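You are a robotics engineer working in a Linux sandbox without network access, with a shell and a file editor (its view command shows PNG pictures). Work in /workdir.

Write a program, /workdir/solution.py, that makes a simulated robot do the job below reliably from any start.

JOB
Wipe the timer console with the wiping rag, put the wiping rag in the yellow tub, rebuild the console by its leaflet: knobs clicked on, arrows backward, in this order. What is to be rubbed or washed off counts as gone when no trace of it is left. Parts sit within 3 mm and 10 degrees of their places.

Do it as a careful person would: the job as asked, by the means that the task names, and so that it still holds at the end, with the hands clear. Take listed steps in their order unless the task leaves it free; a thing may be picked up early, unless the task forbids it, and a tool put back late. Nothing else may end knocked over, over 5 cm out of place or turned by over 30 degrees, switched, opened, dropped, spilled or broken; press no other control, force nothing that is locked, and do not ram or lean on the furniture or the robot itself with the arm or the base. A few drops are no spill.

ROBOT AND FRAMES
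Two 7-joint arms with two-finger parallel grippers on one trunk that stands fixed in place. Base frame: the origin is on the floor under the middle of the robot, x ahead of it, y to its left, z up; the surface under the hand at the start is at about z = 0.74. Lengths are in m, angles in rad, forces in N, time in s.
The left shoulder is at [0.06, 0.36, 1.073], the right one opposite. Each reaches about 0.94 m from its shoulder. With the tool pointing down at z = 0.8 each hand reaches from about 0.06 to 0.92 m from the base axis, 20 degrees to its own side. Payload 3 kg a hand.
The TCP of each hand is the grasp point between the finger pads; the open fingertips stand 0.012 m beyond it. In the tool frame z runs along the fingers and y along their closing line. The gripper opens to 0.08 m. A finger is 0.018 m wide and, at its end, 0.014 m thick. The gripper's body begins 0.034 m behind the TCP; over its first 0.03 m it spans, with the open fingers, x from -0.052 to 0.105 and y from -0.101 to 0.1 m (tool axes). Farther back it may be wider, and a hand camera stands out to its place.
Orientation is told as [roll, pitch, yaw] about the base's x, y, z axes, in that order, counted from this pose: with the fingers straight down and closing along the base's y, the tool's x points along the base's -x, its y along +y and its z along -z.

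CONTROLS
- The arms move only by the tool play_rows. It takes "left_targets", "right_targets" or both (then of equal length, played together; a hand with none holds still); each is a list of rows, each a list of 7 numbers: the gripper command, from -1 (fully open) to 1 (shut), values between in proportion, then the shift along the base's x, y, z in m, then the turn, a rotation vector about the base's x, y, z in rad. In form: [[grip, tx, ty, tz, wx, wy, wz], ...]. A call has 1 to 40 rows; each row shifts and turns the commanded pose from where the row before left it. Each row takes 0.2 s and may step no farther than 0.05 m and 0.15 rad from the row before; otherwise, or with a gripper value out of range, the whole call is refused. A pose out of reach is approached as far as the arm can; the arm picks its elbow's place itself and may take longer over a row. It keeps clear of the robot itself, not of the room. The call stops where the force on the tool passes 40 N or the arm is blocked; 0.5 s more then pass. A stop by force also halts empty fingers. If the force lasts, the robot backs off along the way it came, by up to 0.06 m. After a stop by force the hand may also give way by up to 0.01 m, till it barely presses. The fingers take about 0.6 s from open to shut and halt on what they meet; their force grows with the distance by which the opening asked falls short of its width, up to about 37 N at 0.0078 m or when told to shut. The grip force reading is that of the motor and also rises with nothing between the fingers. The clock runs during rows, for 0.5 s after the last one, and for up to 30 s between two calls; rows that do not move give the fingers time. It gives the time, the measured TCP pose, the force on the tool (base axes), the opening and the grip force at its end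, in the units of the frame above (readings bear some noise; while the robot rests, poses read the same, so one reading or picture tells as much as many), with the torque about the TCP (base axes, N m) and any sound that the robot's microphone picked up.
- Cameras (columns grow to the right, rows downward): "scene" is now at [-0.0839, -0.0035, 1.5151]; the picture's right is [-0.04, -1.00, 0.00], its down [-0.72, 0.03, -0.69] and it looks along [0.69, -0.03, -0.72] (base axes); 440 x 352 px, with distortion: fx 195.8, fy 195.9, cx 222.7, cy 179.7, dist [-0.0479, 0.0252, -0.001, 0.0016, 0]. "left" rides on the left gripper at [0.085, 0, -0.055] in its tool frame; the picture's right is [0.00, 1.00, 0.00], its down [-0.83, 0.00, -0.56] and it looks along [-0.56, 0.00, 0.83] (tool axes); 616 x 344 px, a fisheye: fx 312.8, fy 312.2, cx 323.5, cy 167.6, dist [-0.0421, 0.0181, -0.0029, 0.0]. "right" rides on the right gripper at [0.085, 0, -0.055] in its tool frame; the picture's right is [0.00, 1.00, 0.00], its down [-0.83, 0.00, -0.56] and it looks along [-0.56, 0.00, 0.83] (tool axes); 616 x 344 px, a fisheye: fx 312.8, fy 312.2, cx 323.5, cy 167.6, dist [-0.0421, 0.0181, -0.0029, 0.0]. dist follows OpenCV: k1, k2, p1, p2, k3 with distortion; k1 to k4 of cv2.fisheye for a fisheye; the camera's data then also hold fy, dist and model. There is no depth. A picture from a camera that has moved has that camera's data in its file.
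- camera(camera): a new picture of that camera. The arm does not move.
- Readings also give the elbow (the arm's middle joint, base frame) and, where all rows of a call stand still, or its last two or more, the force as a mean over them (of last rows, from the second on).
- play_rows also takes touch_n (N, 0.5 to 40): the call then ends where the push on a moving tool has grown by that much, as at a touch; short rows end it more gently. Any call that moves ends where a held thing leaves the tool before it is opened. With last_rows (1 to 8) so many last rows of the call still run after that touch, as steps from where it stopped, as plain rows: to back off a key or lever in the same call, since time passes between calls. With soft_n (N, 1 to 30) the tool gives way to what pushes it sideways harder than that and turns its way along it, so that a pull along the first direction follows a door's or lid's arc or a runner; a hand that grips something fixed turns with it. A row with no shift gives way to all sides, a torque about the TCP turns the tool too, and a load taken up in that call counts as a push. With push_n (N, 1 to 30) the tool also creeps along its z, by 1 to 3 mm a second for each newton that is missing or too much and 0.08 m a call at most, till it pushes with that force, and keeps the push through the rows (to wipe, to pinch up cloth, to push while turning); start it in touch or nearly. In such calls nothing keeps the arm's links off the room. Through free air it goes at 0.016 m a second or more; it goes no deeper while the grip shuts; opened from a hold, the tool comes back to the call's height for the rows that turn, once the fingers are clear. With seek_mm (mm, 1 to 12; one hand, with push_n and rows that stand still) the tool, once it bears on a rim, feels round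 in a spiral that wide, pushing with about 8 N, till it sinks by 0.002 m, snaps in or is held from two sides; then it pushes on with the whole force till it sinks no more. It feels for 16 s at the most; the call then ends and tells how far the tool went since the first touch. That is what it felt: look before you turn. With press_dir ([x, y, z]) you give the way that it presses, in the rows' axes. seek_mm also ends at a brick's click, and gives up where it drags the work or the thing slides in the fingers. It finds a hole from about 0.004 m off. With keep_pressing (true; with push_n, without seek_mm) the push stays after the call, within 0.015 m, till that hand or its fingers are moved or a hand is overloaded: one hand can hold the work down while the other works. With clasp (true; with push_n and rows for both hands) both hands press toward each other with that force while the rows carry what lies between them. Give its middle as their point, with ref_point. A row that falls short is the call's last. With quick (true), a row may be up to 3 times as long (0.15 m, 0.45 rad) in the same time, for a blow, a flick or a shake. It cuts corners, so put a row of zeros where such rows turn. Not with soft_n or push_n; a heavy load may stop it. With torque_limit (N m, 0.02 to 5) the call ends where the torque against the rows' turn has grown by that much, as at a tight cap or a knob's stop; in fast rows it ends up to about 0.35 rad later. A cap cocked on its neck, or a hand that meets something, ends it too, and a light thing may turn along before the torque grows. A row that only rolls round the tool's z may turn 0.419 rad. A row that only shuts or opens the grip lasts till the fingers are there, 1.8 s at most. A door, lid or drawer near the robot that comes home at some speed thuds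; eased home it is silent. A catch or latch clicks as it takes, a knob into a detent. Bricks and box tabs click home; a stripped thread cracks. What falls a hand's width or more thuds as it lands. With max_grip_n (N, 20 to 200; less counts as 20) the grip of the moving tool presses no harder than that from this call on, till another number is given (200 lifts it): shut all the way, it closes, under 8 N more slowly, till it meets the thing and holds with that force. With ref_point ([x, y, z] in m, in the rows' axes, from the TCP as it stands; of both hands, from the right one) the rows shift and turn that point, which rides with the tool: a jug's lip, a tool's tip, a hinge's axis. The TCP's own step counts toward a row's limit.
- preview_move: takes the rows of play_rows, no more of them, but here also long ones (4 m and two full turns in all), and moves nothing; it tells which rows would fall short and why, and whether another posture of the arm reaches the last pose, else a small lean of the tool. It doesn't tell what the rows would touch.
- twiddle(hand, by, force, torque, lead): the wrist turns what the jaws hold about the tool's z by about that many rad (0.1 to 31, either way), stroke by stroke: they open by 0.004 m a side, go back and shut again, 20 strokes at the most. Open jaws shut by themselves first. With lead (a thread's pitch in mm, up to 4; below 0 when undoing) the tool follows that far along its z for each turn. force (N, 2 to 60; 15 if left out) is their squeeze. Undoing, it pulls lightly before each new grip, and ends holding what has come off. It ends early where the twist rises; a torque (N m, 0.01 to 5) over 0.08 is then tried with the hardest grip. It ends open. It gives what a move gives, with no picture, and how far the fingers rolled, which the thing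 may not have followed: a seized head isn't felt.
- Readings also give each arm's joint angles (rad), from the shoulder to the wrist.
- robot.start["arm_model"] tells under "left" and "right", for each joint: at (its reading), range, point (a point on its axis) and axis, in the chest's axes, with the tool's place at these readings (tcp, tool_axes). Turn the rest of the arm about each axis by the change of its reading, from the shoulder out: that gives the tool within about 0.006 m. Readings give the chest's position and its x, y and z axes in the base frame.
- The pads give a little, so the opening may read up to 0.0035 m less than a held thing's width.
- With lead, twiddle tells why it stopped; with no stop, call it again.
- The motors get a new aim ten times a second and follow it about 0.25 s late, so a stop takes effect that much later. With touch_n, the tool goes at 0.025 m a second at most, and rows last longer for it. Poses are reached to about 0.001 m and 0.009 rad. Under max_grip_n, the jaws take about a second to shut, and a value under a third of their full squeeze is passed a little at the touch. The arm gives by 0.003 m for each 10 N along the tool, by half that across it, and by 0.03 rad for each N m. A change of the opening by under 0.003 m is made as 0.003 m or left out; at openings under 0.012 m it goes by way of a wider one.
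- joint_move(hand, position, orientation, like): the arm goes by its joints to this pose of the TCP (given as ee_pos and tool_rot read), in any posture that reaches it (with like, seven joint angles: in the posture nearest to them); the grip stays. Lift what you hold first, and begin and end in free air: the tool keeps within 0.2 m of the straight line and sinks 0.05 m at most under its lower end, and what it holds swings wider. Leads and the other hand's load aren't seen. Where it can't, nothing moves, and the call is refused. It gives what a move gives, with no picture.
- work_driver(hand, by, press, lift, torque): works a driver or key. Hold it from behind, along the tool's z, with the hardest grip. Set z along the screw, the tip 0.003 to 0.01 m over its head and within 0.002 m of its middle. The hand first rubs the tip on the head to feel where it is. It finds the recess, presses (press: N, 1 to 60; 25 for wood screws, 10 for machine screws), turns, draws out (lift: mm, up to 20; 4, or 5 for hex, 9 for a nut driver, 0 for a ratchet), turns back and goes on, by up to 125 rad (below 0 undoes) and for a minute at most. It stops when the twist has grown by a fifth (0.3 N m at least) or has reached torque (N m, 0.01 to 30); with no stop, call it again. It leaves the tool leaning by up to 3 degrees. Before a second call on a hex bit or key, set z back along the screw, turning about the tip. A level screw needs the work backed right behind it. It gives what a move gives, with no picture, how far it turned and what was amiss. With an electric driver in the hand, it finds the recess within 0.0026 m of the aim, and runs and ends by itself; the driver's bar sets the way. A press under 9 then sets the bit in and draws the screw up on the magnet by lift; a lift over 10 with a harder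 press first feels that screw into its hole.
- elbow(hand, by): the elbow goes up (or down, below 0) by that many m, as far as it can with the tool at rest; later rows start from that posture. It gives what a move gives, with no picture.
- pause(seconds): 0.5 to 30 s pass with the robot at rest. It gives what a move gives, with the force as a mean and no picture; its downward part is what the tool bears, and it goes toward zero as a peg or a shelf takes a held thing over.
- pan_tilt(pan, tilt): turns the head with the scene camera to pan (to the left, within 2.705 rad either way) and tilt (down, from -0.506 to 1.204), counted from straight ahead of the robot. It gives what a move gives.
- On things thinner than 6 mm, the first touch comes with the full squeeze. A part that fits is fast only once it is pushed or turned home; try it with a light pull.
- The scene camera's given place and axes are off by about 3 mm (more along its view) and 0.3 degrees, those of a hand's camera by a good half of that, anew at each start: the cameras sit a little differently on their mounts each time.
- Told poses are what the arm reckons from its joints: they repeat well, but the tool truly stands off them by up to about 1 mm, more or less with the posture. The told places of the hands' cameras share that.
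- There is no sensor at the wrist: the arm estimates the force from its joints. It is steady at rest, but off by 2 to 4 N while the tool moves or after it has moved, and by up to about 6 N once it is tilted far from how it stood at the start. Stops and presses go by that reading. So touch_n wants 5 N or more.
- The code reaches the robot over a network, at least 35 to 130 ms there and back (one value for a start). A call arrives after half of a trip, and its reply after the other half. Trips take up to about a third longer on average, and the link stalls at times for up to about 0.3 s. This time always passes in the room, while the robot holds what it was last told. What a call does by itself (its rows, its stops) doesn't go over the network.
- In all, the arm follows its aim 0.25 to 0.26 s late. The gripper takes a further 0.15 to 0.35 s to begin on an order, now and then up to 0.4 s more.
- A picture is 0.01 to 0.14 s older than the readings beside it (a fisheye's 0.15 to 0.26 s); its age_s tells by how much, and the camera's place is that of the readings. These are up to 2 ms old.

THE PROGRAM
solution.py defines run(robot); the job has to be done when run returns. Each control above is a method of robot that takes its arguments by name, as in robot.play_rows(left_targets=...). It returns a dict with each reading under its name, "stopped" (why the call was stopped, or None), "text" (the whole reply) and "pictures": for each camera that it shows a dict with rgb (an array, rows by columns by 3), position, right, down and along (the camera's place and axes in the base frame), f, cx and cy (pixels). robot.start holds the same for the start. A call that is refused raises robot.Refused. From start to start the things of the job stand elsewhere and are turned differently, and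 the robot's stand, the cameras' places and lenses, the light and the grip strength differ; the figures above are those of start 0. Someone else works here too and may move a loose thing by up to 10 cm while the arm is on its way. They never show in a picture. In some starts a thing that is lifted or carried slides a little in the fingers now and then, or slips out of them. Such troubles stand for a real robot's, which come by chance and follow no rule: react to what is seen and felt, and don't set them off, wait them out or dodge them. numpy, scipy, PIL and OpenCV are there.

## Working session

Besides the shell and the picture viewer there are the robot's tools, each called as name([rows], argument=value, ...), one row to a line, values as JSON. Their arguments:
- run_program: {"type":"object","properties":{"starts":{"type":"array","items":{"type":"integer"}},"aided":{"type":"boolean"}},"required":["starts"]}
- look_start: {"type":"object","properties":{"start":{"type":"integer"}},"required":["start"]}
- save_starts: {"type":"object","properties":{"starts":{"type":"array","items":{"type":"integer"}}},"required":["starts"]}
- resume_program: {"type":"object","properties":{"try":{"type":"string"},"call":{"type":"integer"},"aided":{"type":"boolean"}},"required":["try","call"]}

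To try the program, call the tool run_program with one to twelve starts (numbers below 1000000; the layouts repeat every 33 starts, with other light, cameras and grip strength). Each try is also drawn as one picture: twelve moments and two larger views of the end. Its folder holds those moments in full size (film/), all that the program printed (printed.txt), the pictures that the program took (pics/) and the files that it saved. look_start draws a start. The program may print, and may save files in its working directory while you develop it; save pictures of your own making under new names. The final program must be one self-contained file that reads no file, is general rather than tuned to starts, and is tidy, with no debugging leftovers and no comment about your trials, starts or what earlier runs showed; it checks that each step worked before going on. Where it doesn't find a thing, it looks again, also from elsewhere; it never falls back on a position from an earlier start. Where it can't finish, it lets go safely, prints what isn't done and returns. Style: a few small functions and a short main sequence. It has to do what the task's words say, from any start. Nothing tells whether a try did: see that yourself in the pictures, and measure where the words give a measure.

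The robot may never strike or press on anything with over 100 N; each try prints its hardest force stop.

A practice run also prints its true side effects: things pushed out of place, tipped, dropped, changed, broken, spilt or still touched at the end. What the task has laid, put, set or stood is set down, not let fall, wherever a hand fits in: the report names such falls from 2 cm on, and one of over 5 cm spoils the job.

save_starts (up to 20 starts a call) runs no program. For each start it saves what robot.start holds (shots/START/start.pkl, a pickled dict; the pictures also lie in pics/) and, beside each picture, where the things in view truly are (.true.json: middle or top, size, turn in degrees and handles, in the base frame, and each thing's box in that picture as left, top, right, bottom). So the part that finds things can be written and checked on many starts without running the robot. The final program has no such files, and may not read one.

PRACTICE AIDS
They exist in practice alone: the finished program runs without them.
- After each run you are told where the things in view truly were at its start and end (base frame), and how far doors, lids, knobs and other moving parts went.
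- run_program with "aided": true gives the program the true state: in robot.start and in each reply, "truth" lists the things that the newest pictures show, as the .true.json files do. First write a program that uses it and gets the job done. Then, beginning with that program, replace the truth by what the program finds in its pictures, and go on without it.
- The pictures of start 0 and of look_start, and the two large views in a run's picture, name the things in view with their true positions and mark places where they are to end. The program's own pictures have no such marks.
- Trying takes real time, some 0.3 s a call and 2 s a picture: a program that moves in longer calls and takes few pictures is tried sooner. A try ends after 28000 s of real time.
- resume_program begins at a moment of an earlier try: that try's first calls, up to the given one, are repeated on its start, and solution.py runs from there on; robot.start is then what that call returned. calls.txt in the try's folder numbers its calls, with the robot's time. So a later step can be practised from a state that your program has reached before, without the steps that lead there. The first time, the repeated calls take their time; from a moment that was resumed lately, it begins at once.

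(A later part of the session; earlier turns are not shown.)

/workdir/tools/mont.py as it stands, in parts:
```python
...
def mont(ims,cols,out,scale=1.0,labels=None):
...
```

View /workdir/v/a0.png

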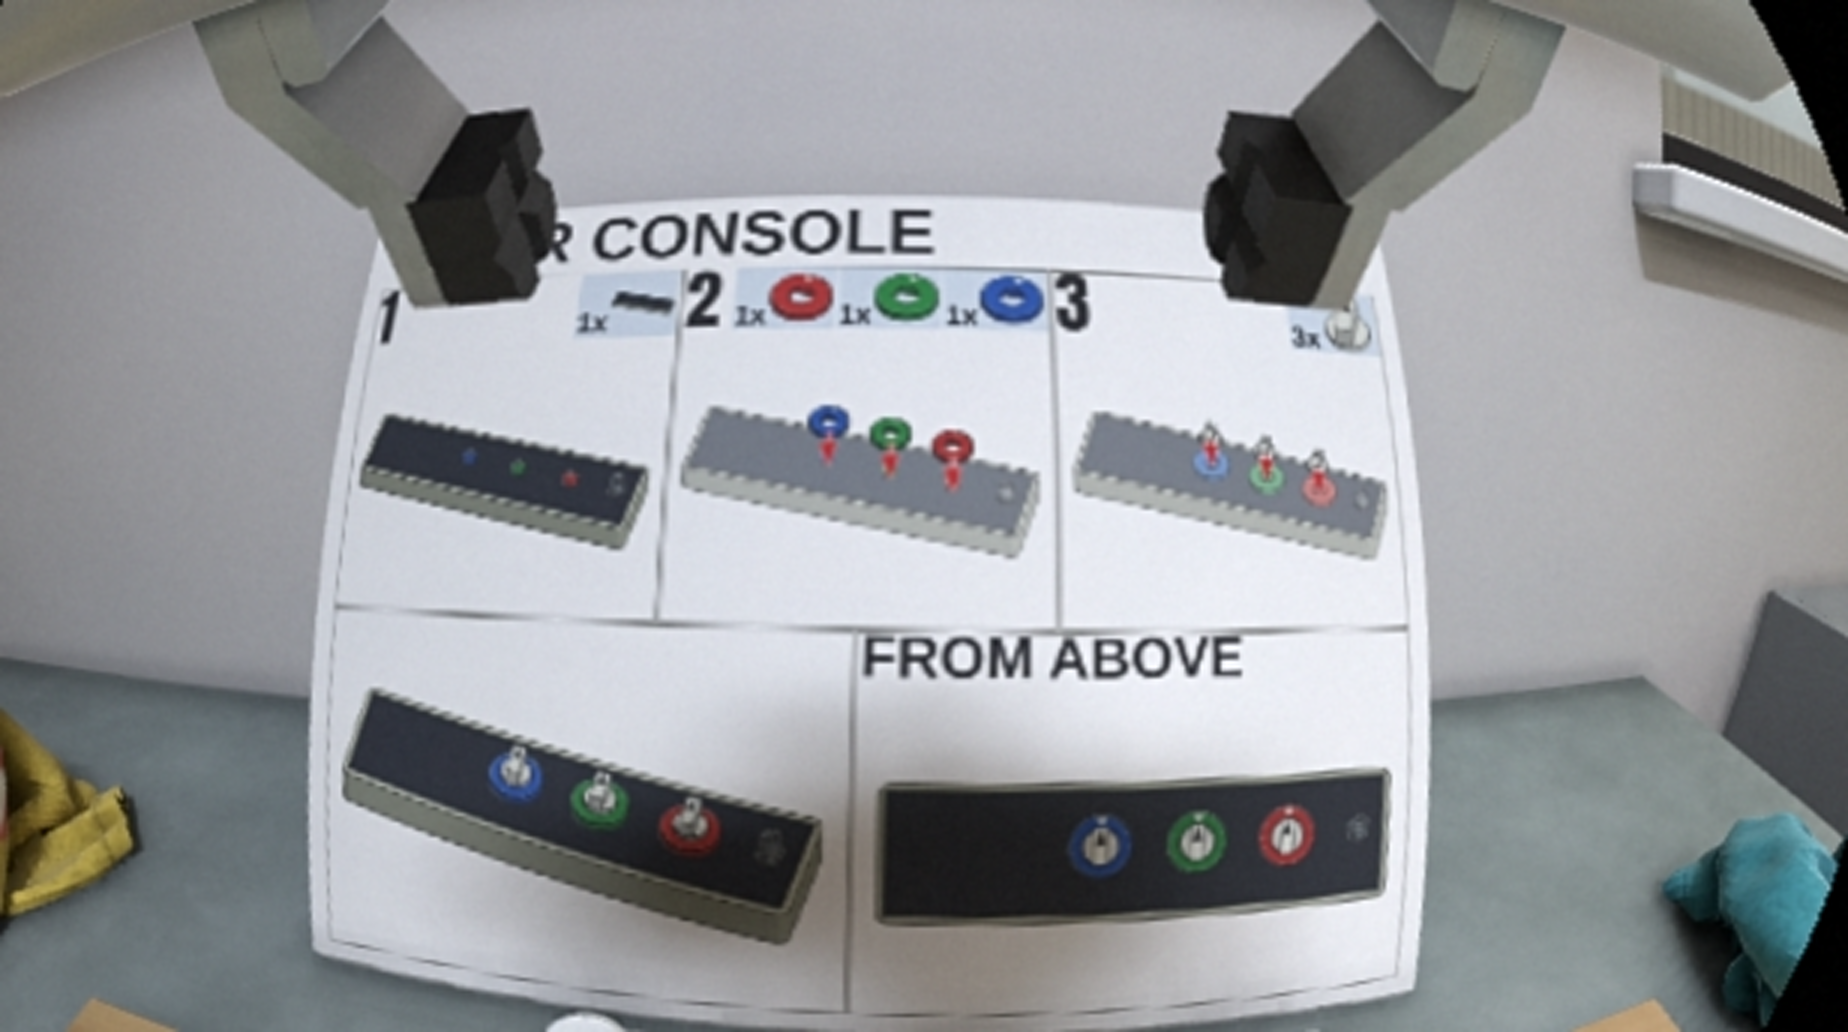

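View /workdir/v/a.png

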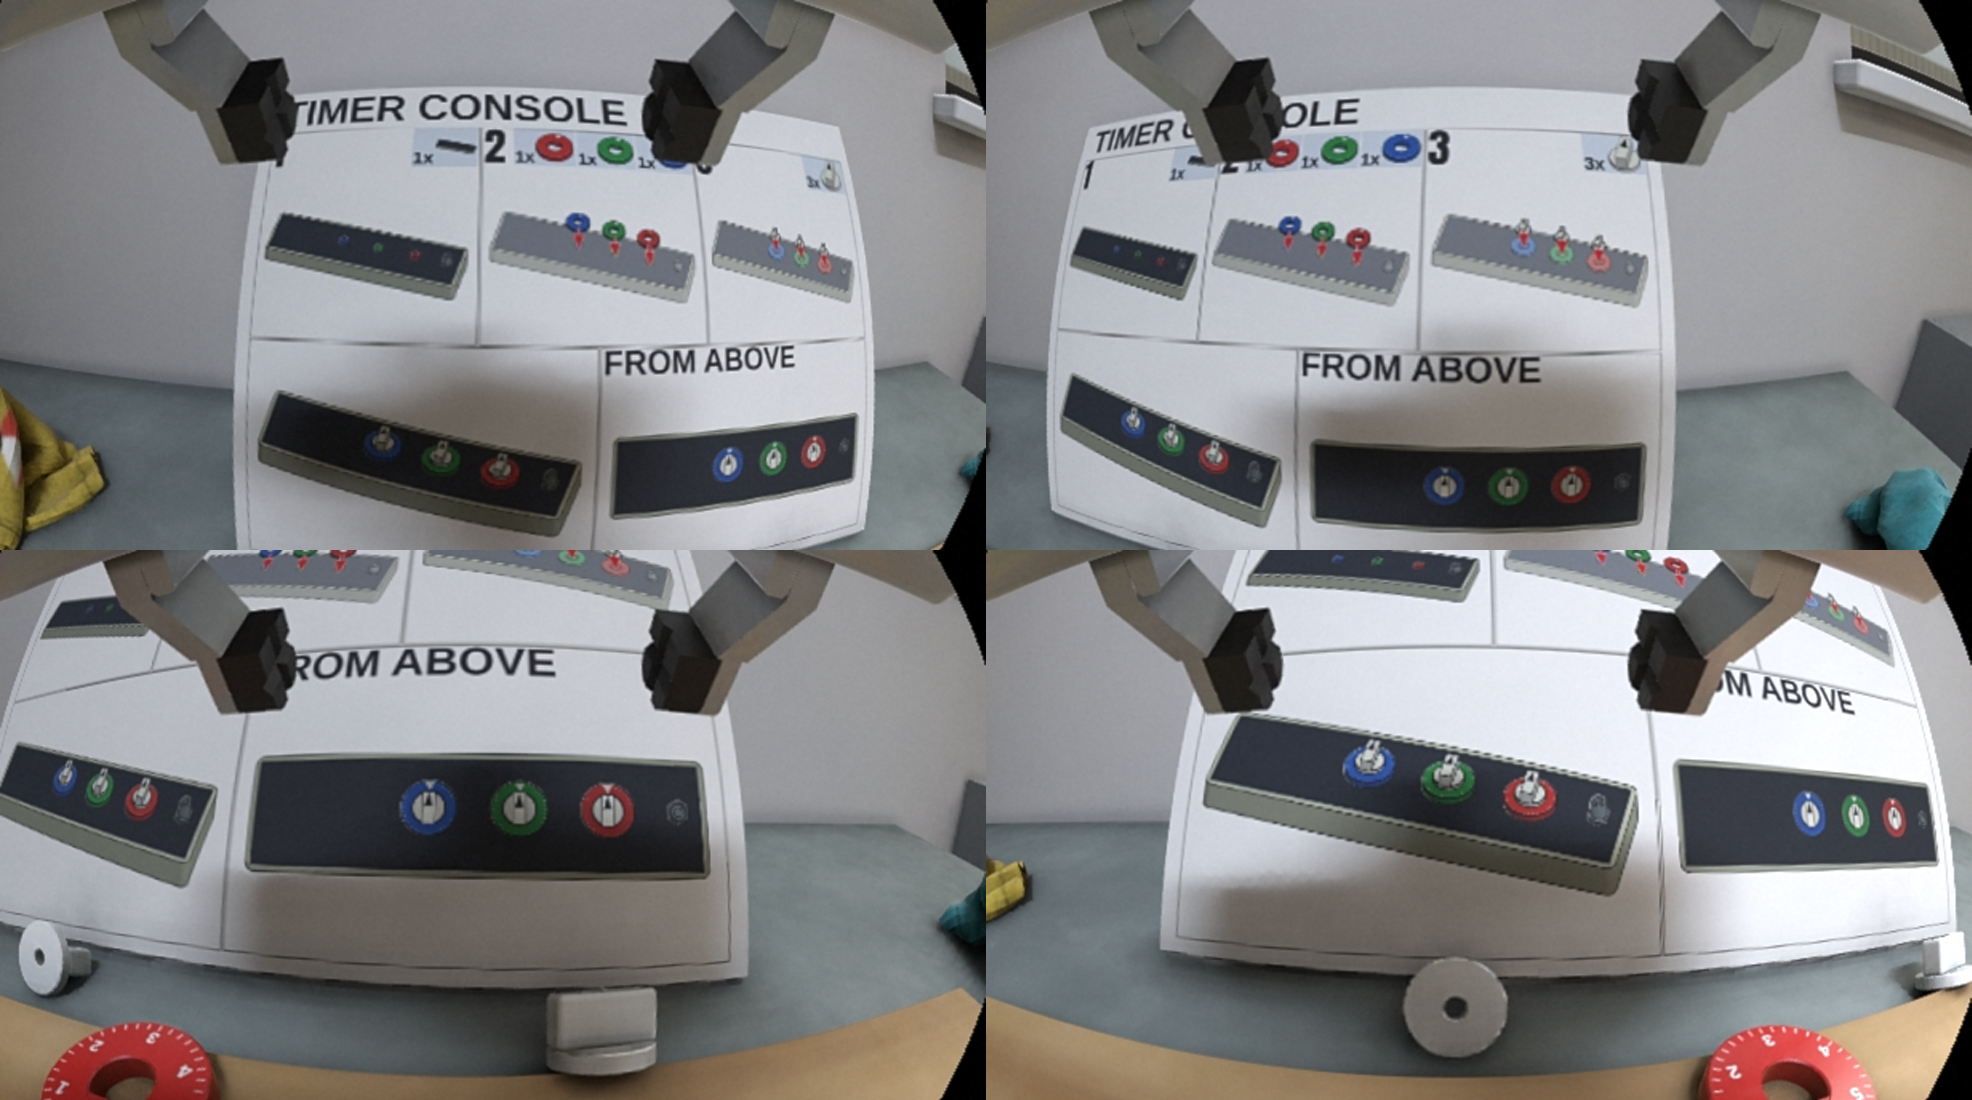

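View /workdir/v/b.png

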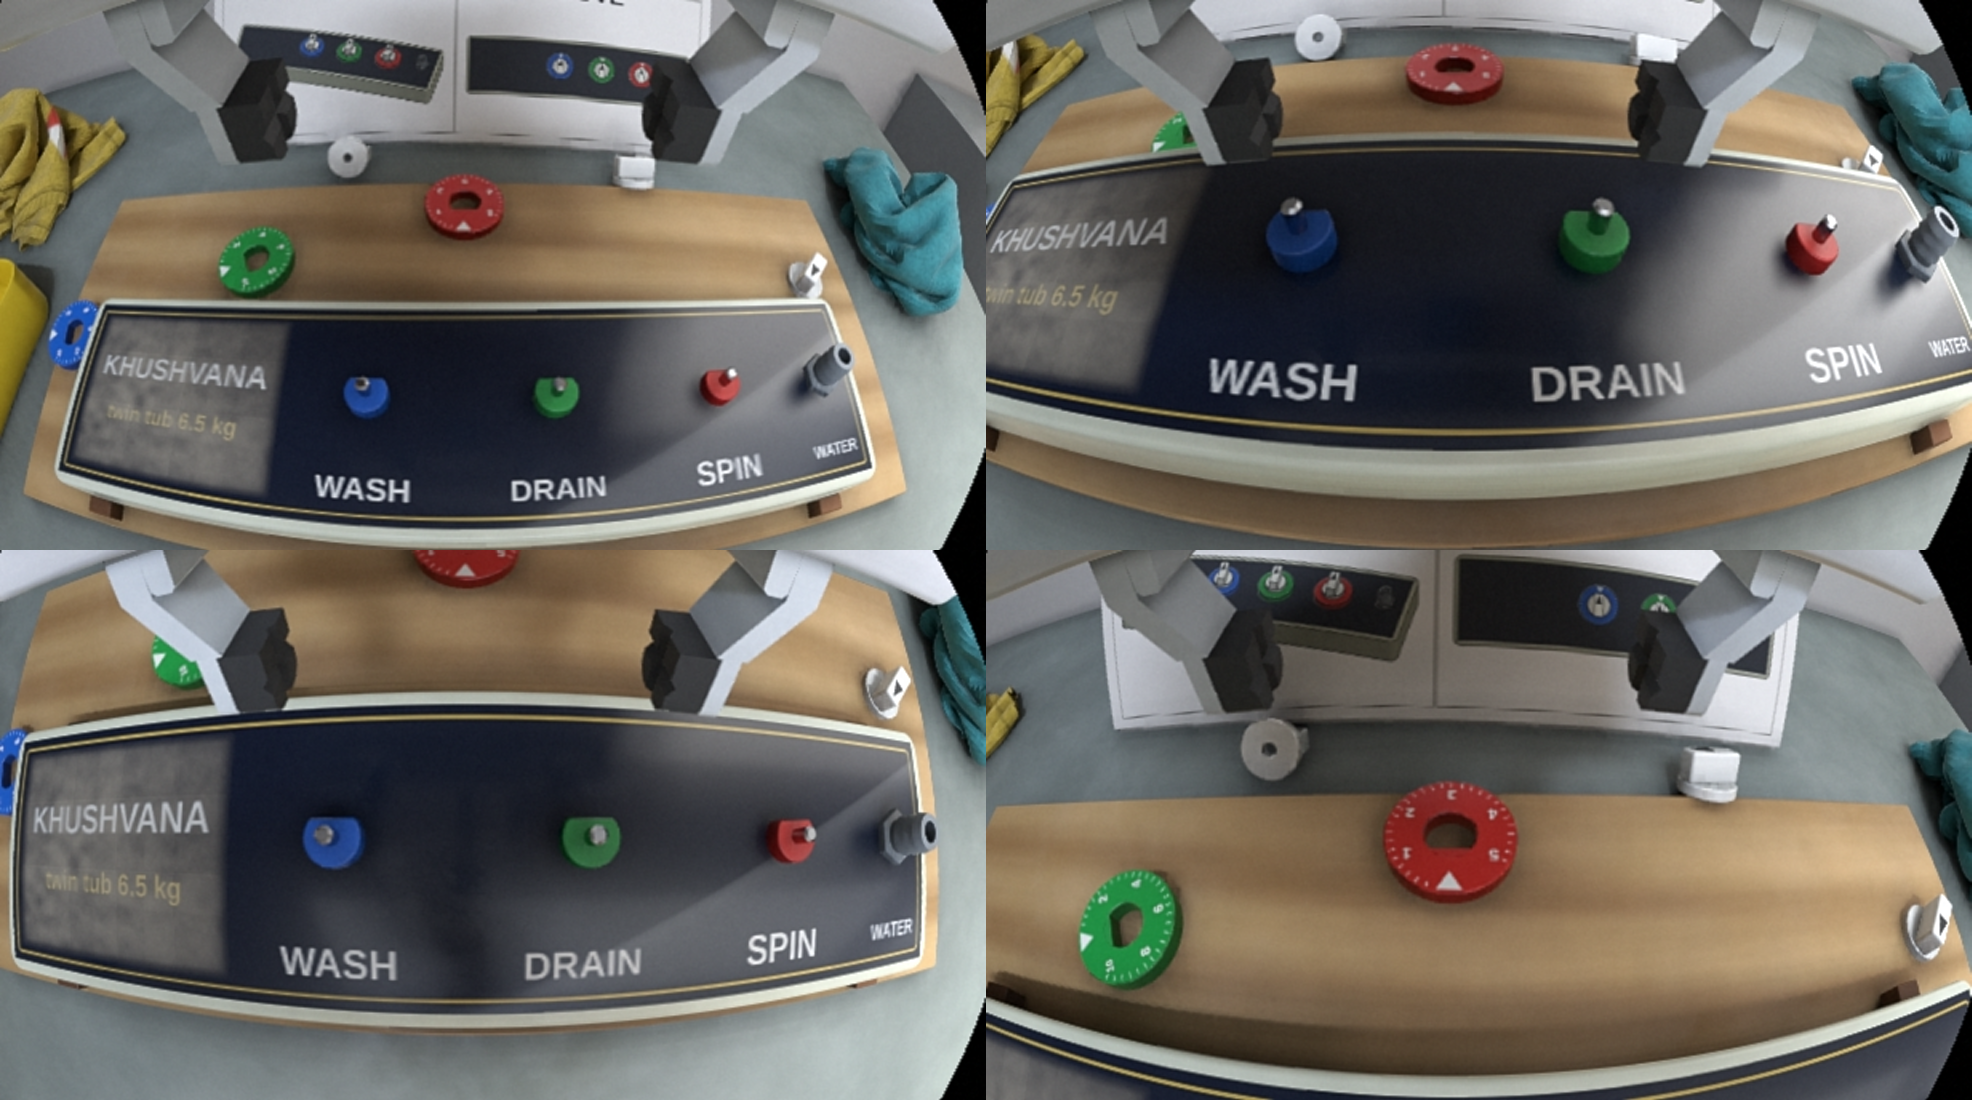

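View /workdir/v/c.png

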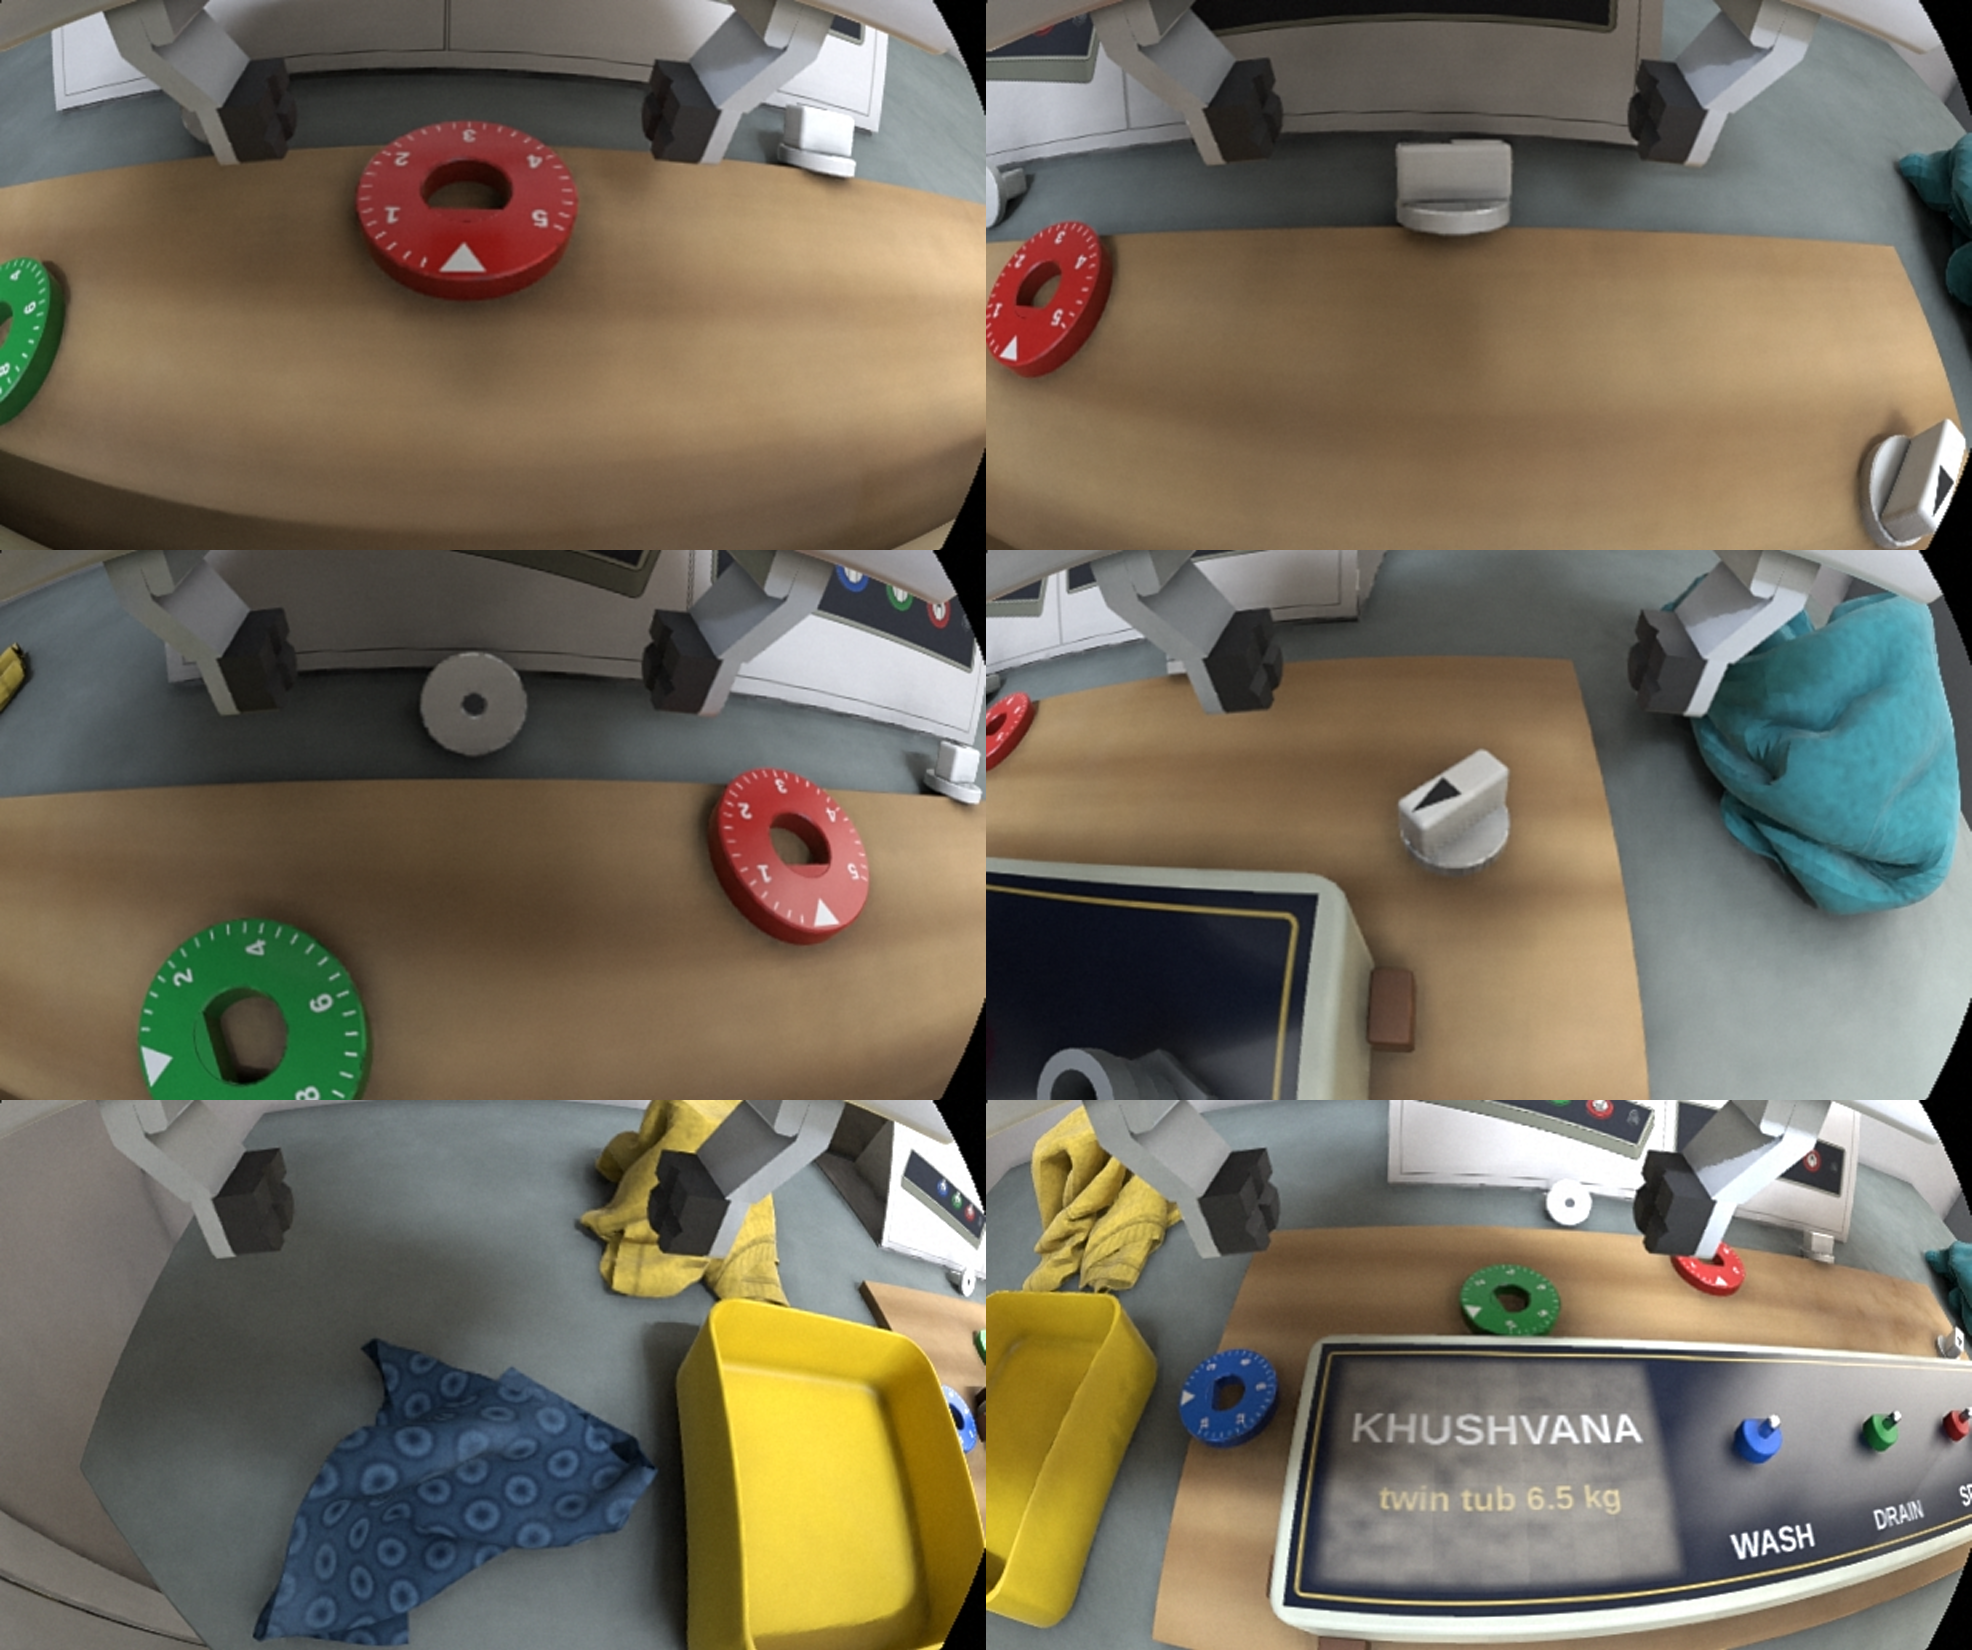

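```bash
cd /workdir; cat > tools/cam.py <<'E'
import numpy as np, cv2, json, pickle, glob
def load(png):
    d=json.load(open(png[:-4]+'.json'))
    d={k:(np.array(v) if isinstance(v,list) else v) for k,v in d.items()}
    d['rgb']=cv2.imread(png)[:,:,::-1].copy()
    return d
class Cam:
    def __init__(s,d):
        s.rgb=d['rgb']; s.p=np.array(d['position'],float)
        R=np.stack([d['right'],d['down'],d['along']],1); u,_,v=np.linalg.svd(R); s.R=u@v
        s.f=np.array([d['f'],d['fy']]); s.c=np.array([d['cx'],d['cy']]); s.k=np.array(d['dist'],float); s.fish=d['model']=='fisheye'
    def project(s,P):
        q=(np.asarray(P,float)-s.p)@s.R
        if s.fish:
            r=np.hypot(q[...,0],q[...,1])+1e-12; th=np.arctan2(r,q[...,2]); t2=th*th
            td=th*(1+t2*(s.k[0]+t2*(s.k[1]+t2*(s.k[2]+t2*s.k[3]))))
            return q[...,:2]*(td/r)[...,None]*s.f+s.c
        x=q[...,0]/q[...,2];y=q[...,1]/q[...,2];r2=x*x+y*y;k1,k2,p1,p2,k3=s.k
        g=1+r2*(k1+r2*(k2+r2*k3))
        return np.stack([x*g+2*p1*x*y+p2*(r2+2*x*x),y*g+p1*(r2+2*y*y)+2*p2*x*y],-1)*s.f+s.c
    def ray(s,uv):
        uv=np.asarray(uv,float); m=(uv-s.c)/s.f
        if s.fish:
            td=np.linalg.norm(m,axis=-1)+1e-12; th=td.copy()
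            for _ in range(10):
                t2=th*th; th=td/(1+t2*(s.k[0]+t2*(s.k[1]+t2*(s.k[2]+t2*s.k[3]))))
            q=np.concatenate([m*(np.sin(th)/td)[...,None],np.cos(th)[...,None]],-1)
        else:
            n=cv2.undistortPoints(m.reshape(-1,1,2),np.eye(3),s.k).reshape(m.shape)
            q=np.concatenate([n,np.ones(n.shape[:-1]+(1,))],-1); q/=np.linalg.norm(q,axis=-1,keepdims=True)
        return q@s.R.T
    def hit(s,uv,z):
        d=s.ray(uv); return s.p+d*((z-s.p[2])/d[...,2])[...,None]
    def ortho(s,x0,x1,y0,y1,z,res):
        X,Y=np.meshgrid(np.arange(x1,x0,-res),np.arange(y1,y0,-res),indexing='ij')
        uv=s.project(np.stack([X,Y,np.full_like(X,z)],-1)).astype(np.float32)
        return cv2.remap(s.rgb,uv[...,0],uv[...,1],cv2.INTER_CUBIC)
E
python3 - <<'E'
import sys; sys.path.insert(0,'tools')
from cam import *; from mont import *
C={n:Cam(load(f'runs/004_start0/pics/{n}.png')) for n in ['000_right','015_right','017_right','020_right','042_left']}
for z in np.arange(0.780,0.800,0.001):
    o=[cv2.cvtColor(C[n].ortho(0.535,0.575,-0.42,-0.2,z,0.0005),cv2.COLOR_RGB2GRAY).astype(np.float32) for n in C]
    print(round(z,3),[np.round(np.array(cv2.phaseCorrelate(o[1],oo)[0])*0.5,1).tolist() for oo in o])
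mont([C[n].ortho(0.52,0.66,-0.54,-0.06,0.788,0.0003)[:,:,::-1] for n in ['015_right','020_right','042_left']],1,'v/a.png')
E
```

```text
0.78 [[-0.1, 1.5], [-0.0, -0.0], [0.1, 0.5], [-0.0, 4.4], [-1.6, 5.0]]
0.781 [[0.4, 1.5], [0.0, 0.0], [-2.5, -2.7], [-0.0, 4.1], [1.6, 2.1]]
0.782 [[-0.5, -2.3], [0.0, 0.0], [-2.3, -2.5], [-0.0, 3.8], [0.0, 1.7]]
0.783 [[-0.4, -2.1], [0.0, 0.0], [-2.2, -2.3], [0.0, 3.4], [0.7, 1.1]]
0.784 [[-0.3, -1.9], [0.0, 0.0], [-2.0, -2.1], [0.1, 3.0], [0.3, -0.1]]
0.785 [[-0.3, -1.7], [0.0, 0.0], [0.4, -1.9], [0.1, 2.7], [0.1, 0.1]]
0.786 [[-0.2, -1.5], [0.0, -0.0], [0.2, -1.6], [0.1, 2.3], [0.0, 0.4]]
0.787 [[-0.2, -1.3], [-0.0, -0.0], [-0.0, -1.4], [0.1, 1.9], [-0.5, 0.8]]
0.788 [[-0.1, -1.0], [0.0, 0.0], [-0.2, -1.1], [0.1, 1.7], [2.9, 2.1]]
0.789 [[-0.1, -0.7], [-0.0, -0.0], [-0.3, -1.0], [0.1, 1.3], [3.9, 0.3]]
0.79 [[-0.0, -0.6], [-0.0, -0.0], [-0.4, -0.7], [0.2, 0.9], [0.4, 0.7]]
0.791 [[0.0, -0.4], [-0.0, -0.0], [-0.4, -0.5], [0.2, 0.6], [-4.8, 6.1]]
0.792 [[0.1, -0.2], [-0.0, -0.0], [-0.4, -0.3], [0.2, 0.2], [1.0, 0.4]]
0.793 [[0.2, -0.0], [0.0, 0.0], [-0.3, -0.1], [0.2, -0.1], [0.0, 0.5]]
0.794 [[0.3, 0.2], [0.0, 0.0], [-0.2, 0.2], [0.2, -0.5], [-0.3, 0.7]]
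0.795 [[0.3, 0.3], [-0.0, 0.0], [-0.0, 0.5], [0.2, -0.9], [-1.9, 0.7]]
0.796 [[0.4, 0.6], [0.0, 0.0], [0.0, 0.7], [0.2, -1.2], [-2.8, 0.7]]
0.797 [[0.4, 0.7], [0.0, 0.0], [0.7, 0.6], [0.2, -1.5], [-3.8, 0.8]]
0.798 [[0.4, 0.8], [0.0, 0.0], [0.9, 0.9], [0.2, -1.9], [-4.8, 0.9]]
0.799 [[0.5, 1.3], [0.0, 0.0], [1.0, 1.2], [0.2, -2.2], [-5.8, 1.0]]
0.8 [[0.5, 1.4], [-0.0, -0.0], [1.6, 1.5], [0.2, -2.6], [-6.8, 1.0]]
```

View /workdir/v/a.png

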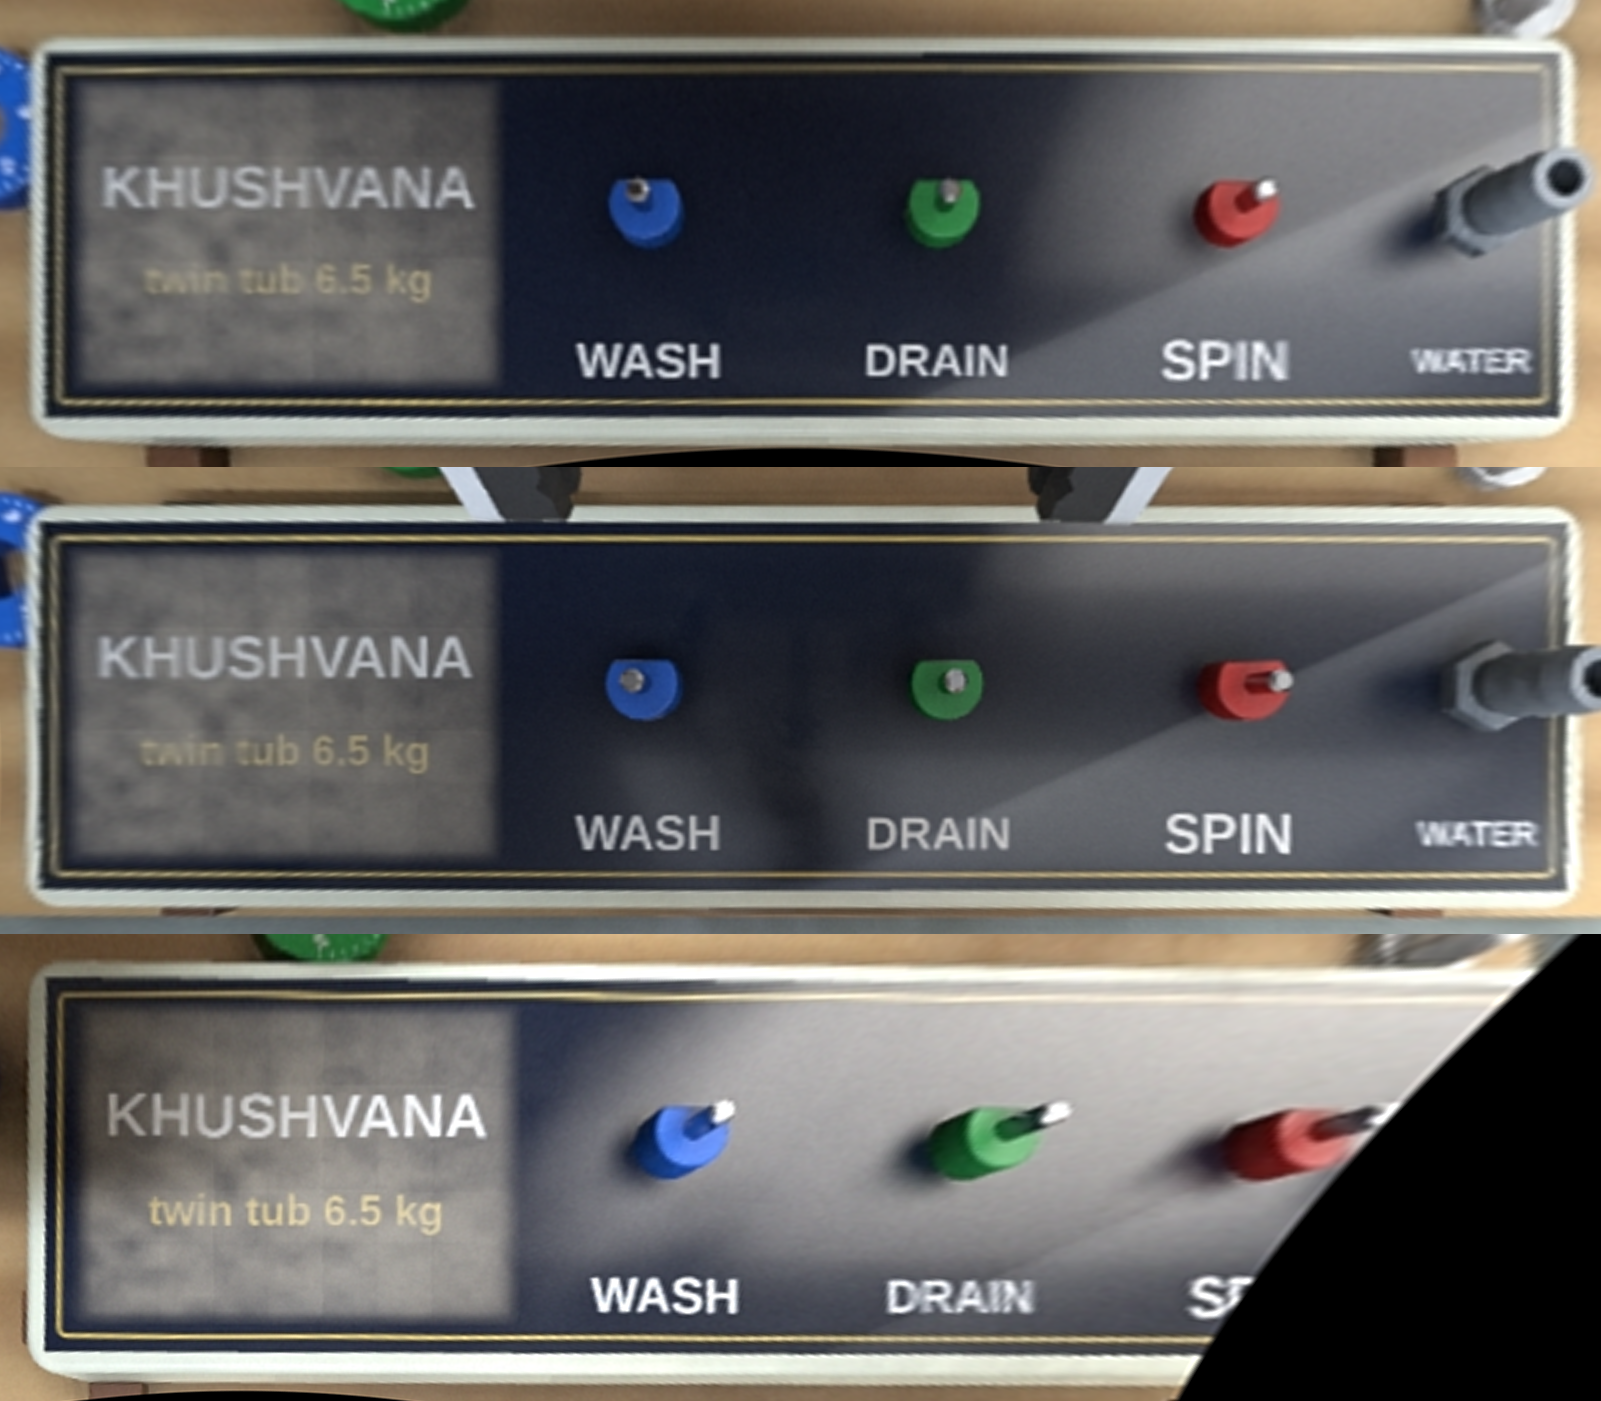

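```bash
cd /workdir; mkdir -p dev; cat > dev/base.py <<'E'
import numpy as np, cv2, pickle
from scipy.spatial.transform import Rotation as Rot
R0=np.diag([-1.,1,-1])
def rot(r,p,y): return Rot.from_euler('xyz',[r,p,y]).as_matrix()@R0
def rz(a): return Rot.from_euler('z',a).as_matrix()
def ry(a): return Rot.from_euler('y',a).as_matrix()
def rx(a): return Rot.from_euler('x',a).as_matrix()
class Bot:
    def __init__(s,robot): s.r=robot; s.last=robot.start; s.grip={'left':-1,'right':-1}; s.n=0
    def pose(s,h): return np.array(s.last[h+'_ee_pos']), rot(*s.last[h+'_tool_rot'])
    def show(s,h,tag=''):
        L=s.last
        extra=[l for l in L['text'].split('\n') if not l.startswith(('left','right','chest','head','t:'))]
        print(tag,'t',L['t'],L[h+'_ee_pos'],L[h+'_tool_rot'],'F',L[h+'_force'],'w',L[h+'_grip_width'],L[h+'_finger_force'],'stop',L['stopped'],extra)
    def rows(s,h,rows,**k):
        s.last=s.r.play_rows(**{h+'_targets':[list(map(float,r)) for r in rows]},**k); s.show(h)
    def move(s,h,p,R=None,step=0.04,still=1,**k):
        p0,Ra=s.pose(h)
        if R is None: R=Ra
        d=np.array(p)-p0; w=Rot.from_matrix(R@Ra.T).as_rotvec()
        n=int(max(1,np.ceil(np.linalg.norm(d)/step),np.ceil(np.linalg.norm(w)/0.14)))
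        s.rows(h,[[s.grip[h],*(d/n),*(w/n)]]*n+[[s.grip[h],0,0,0,0,0,0]]*still,**k)
    def jaw(s,h,w,**k):
        s.grip[h]=1-2*w/0.08
        s.rows(h,[[s.grip[h],0,0,0,0,0,0]]*4,**k)
    def look(s,c):
        r=s.r.camera(camera=c); s.n+=1; s.last=r
        pickle.dump(r,open(f'look{s.n}.pkl','wb'))
        for t in r.get('truth',[]):
            if 'dial' in t['name'] or 'knob' in t['name'] or 'rag' in t['name'] or t['name']=='timer console':
                print('      ',t['name'],t.get('centre'),t.get('yaw'),t.get('tilt'))
        return r
E
cat > dev/e2.py <<'E'
def run(robot):
    b=Bot(robot)
    b.move('right',[0.45,-0.12,1.0],rot(0,0,0))
    # left looks at right hand from +y side
    b.move('left',[0.45,0.25,1.08],rot(0,0,0))
    b.move('left',[0.45,0.22,1.12],rz(-np.pi/2)@rot(0,-0.9,0)); b.look('left')
    b.move('right',[0.45,-0.12,1.0],rot(0,0,np.pi/2)); b.look('left')
    b.jaw('right',0.0); b.look('left'); b.look('right')
    b.move('right',[0.45,-0.02,1.03],rot(0,0,np.pi/2)); b.look('left')
    b.jaw('right',0.03); b.look('left'); b.look('right')
    b.move('right',[0.45,-0.12,1.0],rot(0,0,0));b.jaw('right',0.08)
    b.move('right',[0.45,-0.0,1.02],rot(0,0,0)); b.look('left')
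    b.move('right',[0.45,-0.2,1.0],rot(0,0,0))
    b.move('left',[0.45,0.3,1.05],rot(0,0,0))
    b.move('right',[0.58,-0.34,0.95],rot(0,0,0))
    b.move('right',[0.58,-0.34,0.845],rot(0,-0.35,0)); b.look('right')
    b.move('right',[0.596,-0.344,0.825],rot(0,0,0)); b.look('right')
    b.move('right',[0.63,-0.344,0.84],rot(0,0.5,0)); b.look('right')
    b.move('right',[0.6,-0.344,0.9],rot(0,0,0))
    b.move('right',[0.686,-0.55,0.9],rot(0,0,0))
    b.move('right',[0.686,-0.55,0.78],rot(0,0,-0.855)); b.look('right')
    b.move('right',[0.686,-0.55,0.86],rot(0,0,-0.855))
    b.move('right',[0.686,-0.55,0.86],rot(0,0,0.715))
    b.move('right',[0.686,-0.55,0.795],rot(0,0,0.715)); b.look('right')
    b.move('right',[0.72,-0.52,0.81],rot(0,0.5,0.715)); b.look('right')
    b.move('right',[0.6,-0.45,0.95],rot(0,0,0))
E
cat dev/base.py dev/e2.py > solution.py
```

```text
(no output)
```

run_program(starts=[0])

```text
start 0: the program crashed; ended at 7 s after 4 calls; force stops 0; side effects: none; picture: runs/005_start0/film.png
truly, at the start (base frame, m): wiping rag middle [0.62, 0.322, 0.756], its own corners [[0.69, 0.297, 0.742], [0.693, 0.375, 0.755], [0.551, 0.344, 0.741], [0.644, 0.331, 0.76]], 23% lying open; timer console middle [0.59, -0.3, 0.785], turned -90.0 degrees; rag tub top [0.599, 0.133, 0.744], turned -97.0 degrees; blue dial middle [0.639, -0.019, 0.756], turned 10.0 degrees; green dial middle [0.701, -0.161, 0.756], turned 26.0 degrees; red dial middle [0.747, -0.299, 0.756], turned 89.0 degrees; timer knob middle [0.808, -0.209, 0.751], turned -178.0 degrees; timer knob middle [0.786, -0.428, 0.758], turned 9.0 degrees; timer knob middle [0.686, -0.55, 0.763], turned 41.0 degrees; yellow tub middle [0.599, 0.133, 0.767], turned -97.0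 degrees; console parts board middle [0.645, -0.3, 0.753], turned -90.0 degrees; yellow t-shirt middle [0.826, 0.156, 0.775], its own corners (two of the hem, then the upper outer ends) [[0.922, 0.17, 0.742], [0.835, 0.19, 0.742], [0.75, 0.223, 0.741], [0.865, 0.069, 0.741]], the middle of its top edge [0.74, 0.106, 0.749], 22% lying open; console leaflet middle [0.926, -0.295, 0.873], turned -92.0 degrees
truly, at the end (base frame, m): wiping rag middle [0.62, 0.322, 0.756], its own corners [[0.69, 0.297, 0.742], [0.693, 0.375, 0.755], [0.551, 0.344, 0.741], [0.644, 0.331, 0.76]], 23% lying open; timer console middle [0.59, -0.3, 0.785], turned -90.0 degrees; rag tub top [0.599, 0.133, 0.744], turned -97.0 degrees; blue dial middle [0.639, -0.019, 0.756], turned 10.0 degrees; green dial middle [0.701, -0.161, 0.756], turned 26.0 degrees; red dial middle [0.747, -0.299, 0.756], turned 89.0 degrees; timer knob middle [0.808, -0.209, 0.751], turned -178.0 degrees; timer knob middle [0.786, -0.428, 0.758], turned 9.0 degrees; timer knob middle [0.686, -0.55, 0.763], turned 41.0 degrees; console parts board middle [0.645, -0.3, 0.753], turned -90.0 degrees; yellow tub middle [0.599, 0.133, 0.767], turned -97.0 degrees
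 t 2.0 [0.4497, -0.1192, 1.0003] [0.0, 0.0, 0.0] F [0.0, 0.1, -0.6] w 0.08 0.0 stop None []
 t 3.7 [0.4501, 0.2504, 1.0801] [0.002, 0.0, -0.002] F [-0.1, -1.2, -1.2] w 0.08 0.0 stop None []
 t 7.1 [0.4497, 0.2201, 1.1202] [-0.012, -0.904, -1.564] F [-4.6, 0.0, 0.1] w 0.08 0.0 stop None []
Traceback (most recent call last):
  File "solution.py", line 39, in run
    b.move('right',[0.45,-0.12,1.0],rot(0,0,np.pi/2)); b.look('left')
    ~~~~~~^^^^^^^^^^^^^^^^^^^^^^^^^^^^^^^^^^^^^^^^^^^
  File "solution.py", line 18, in move
    p0,Ra=s.pose(h)
          ~~~~~~^^^
  File "solution.py", line 10, in pose
    def pose(s,h): return np.array(s.last[h+'_ee_pos']), rot(*s.last[h+'_tool_rot'])
                                   ~~~~~~^^^^^^^^^^^^^
KeyError: 'right_ee_pos'
```

```bash
cd /workdir; sed -i 's/r=s.r.camera(camera=c); s.n+=1; s.last=r/r=s.r.camera(camera=c); s.n+=1/' dev/base.py; cat dev/base.py dev/e2.py > solution.py; python3 -c "
import pickle
r=pickle.load(open('runs/004_start0/look1.pkl','rb')); print(r.keys()); print(r['text'])"
```

```text
dict_keys(['stopped', 'text', 'taken', 'truth', 'pictures'])
taken
```

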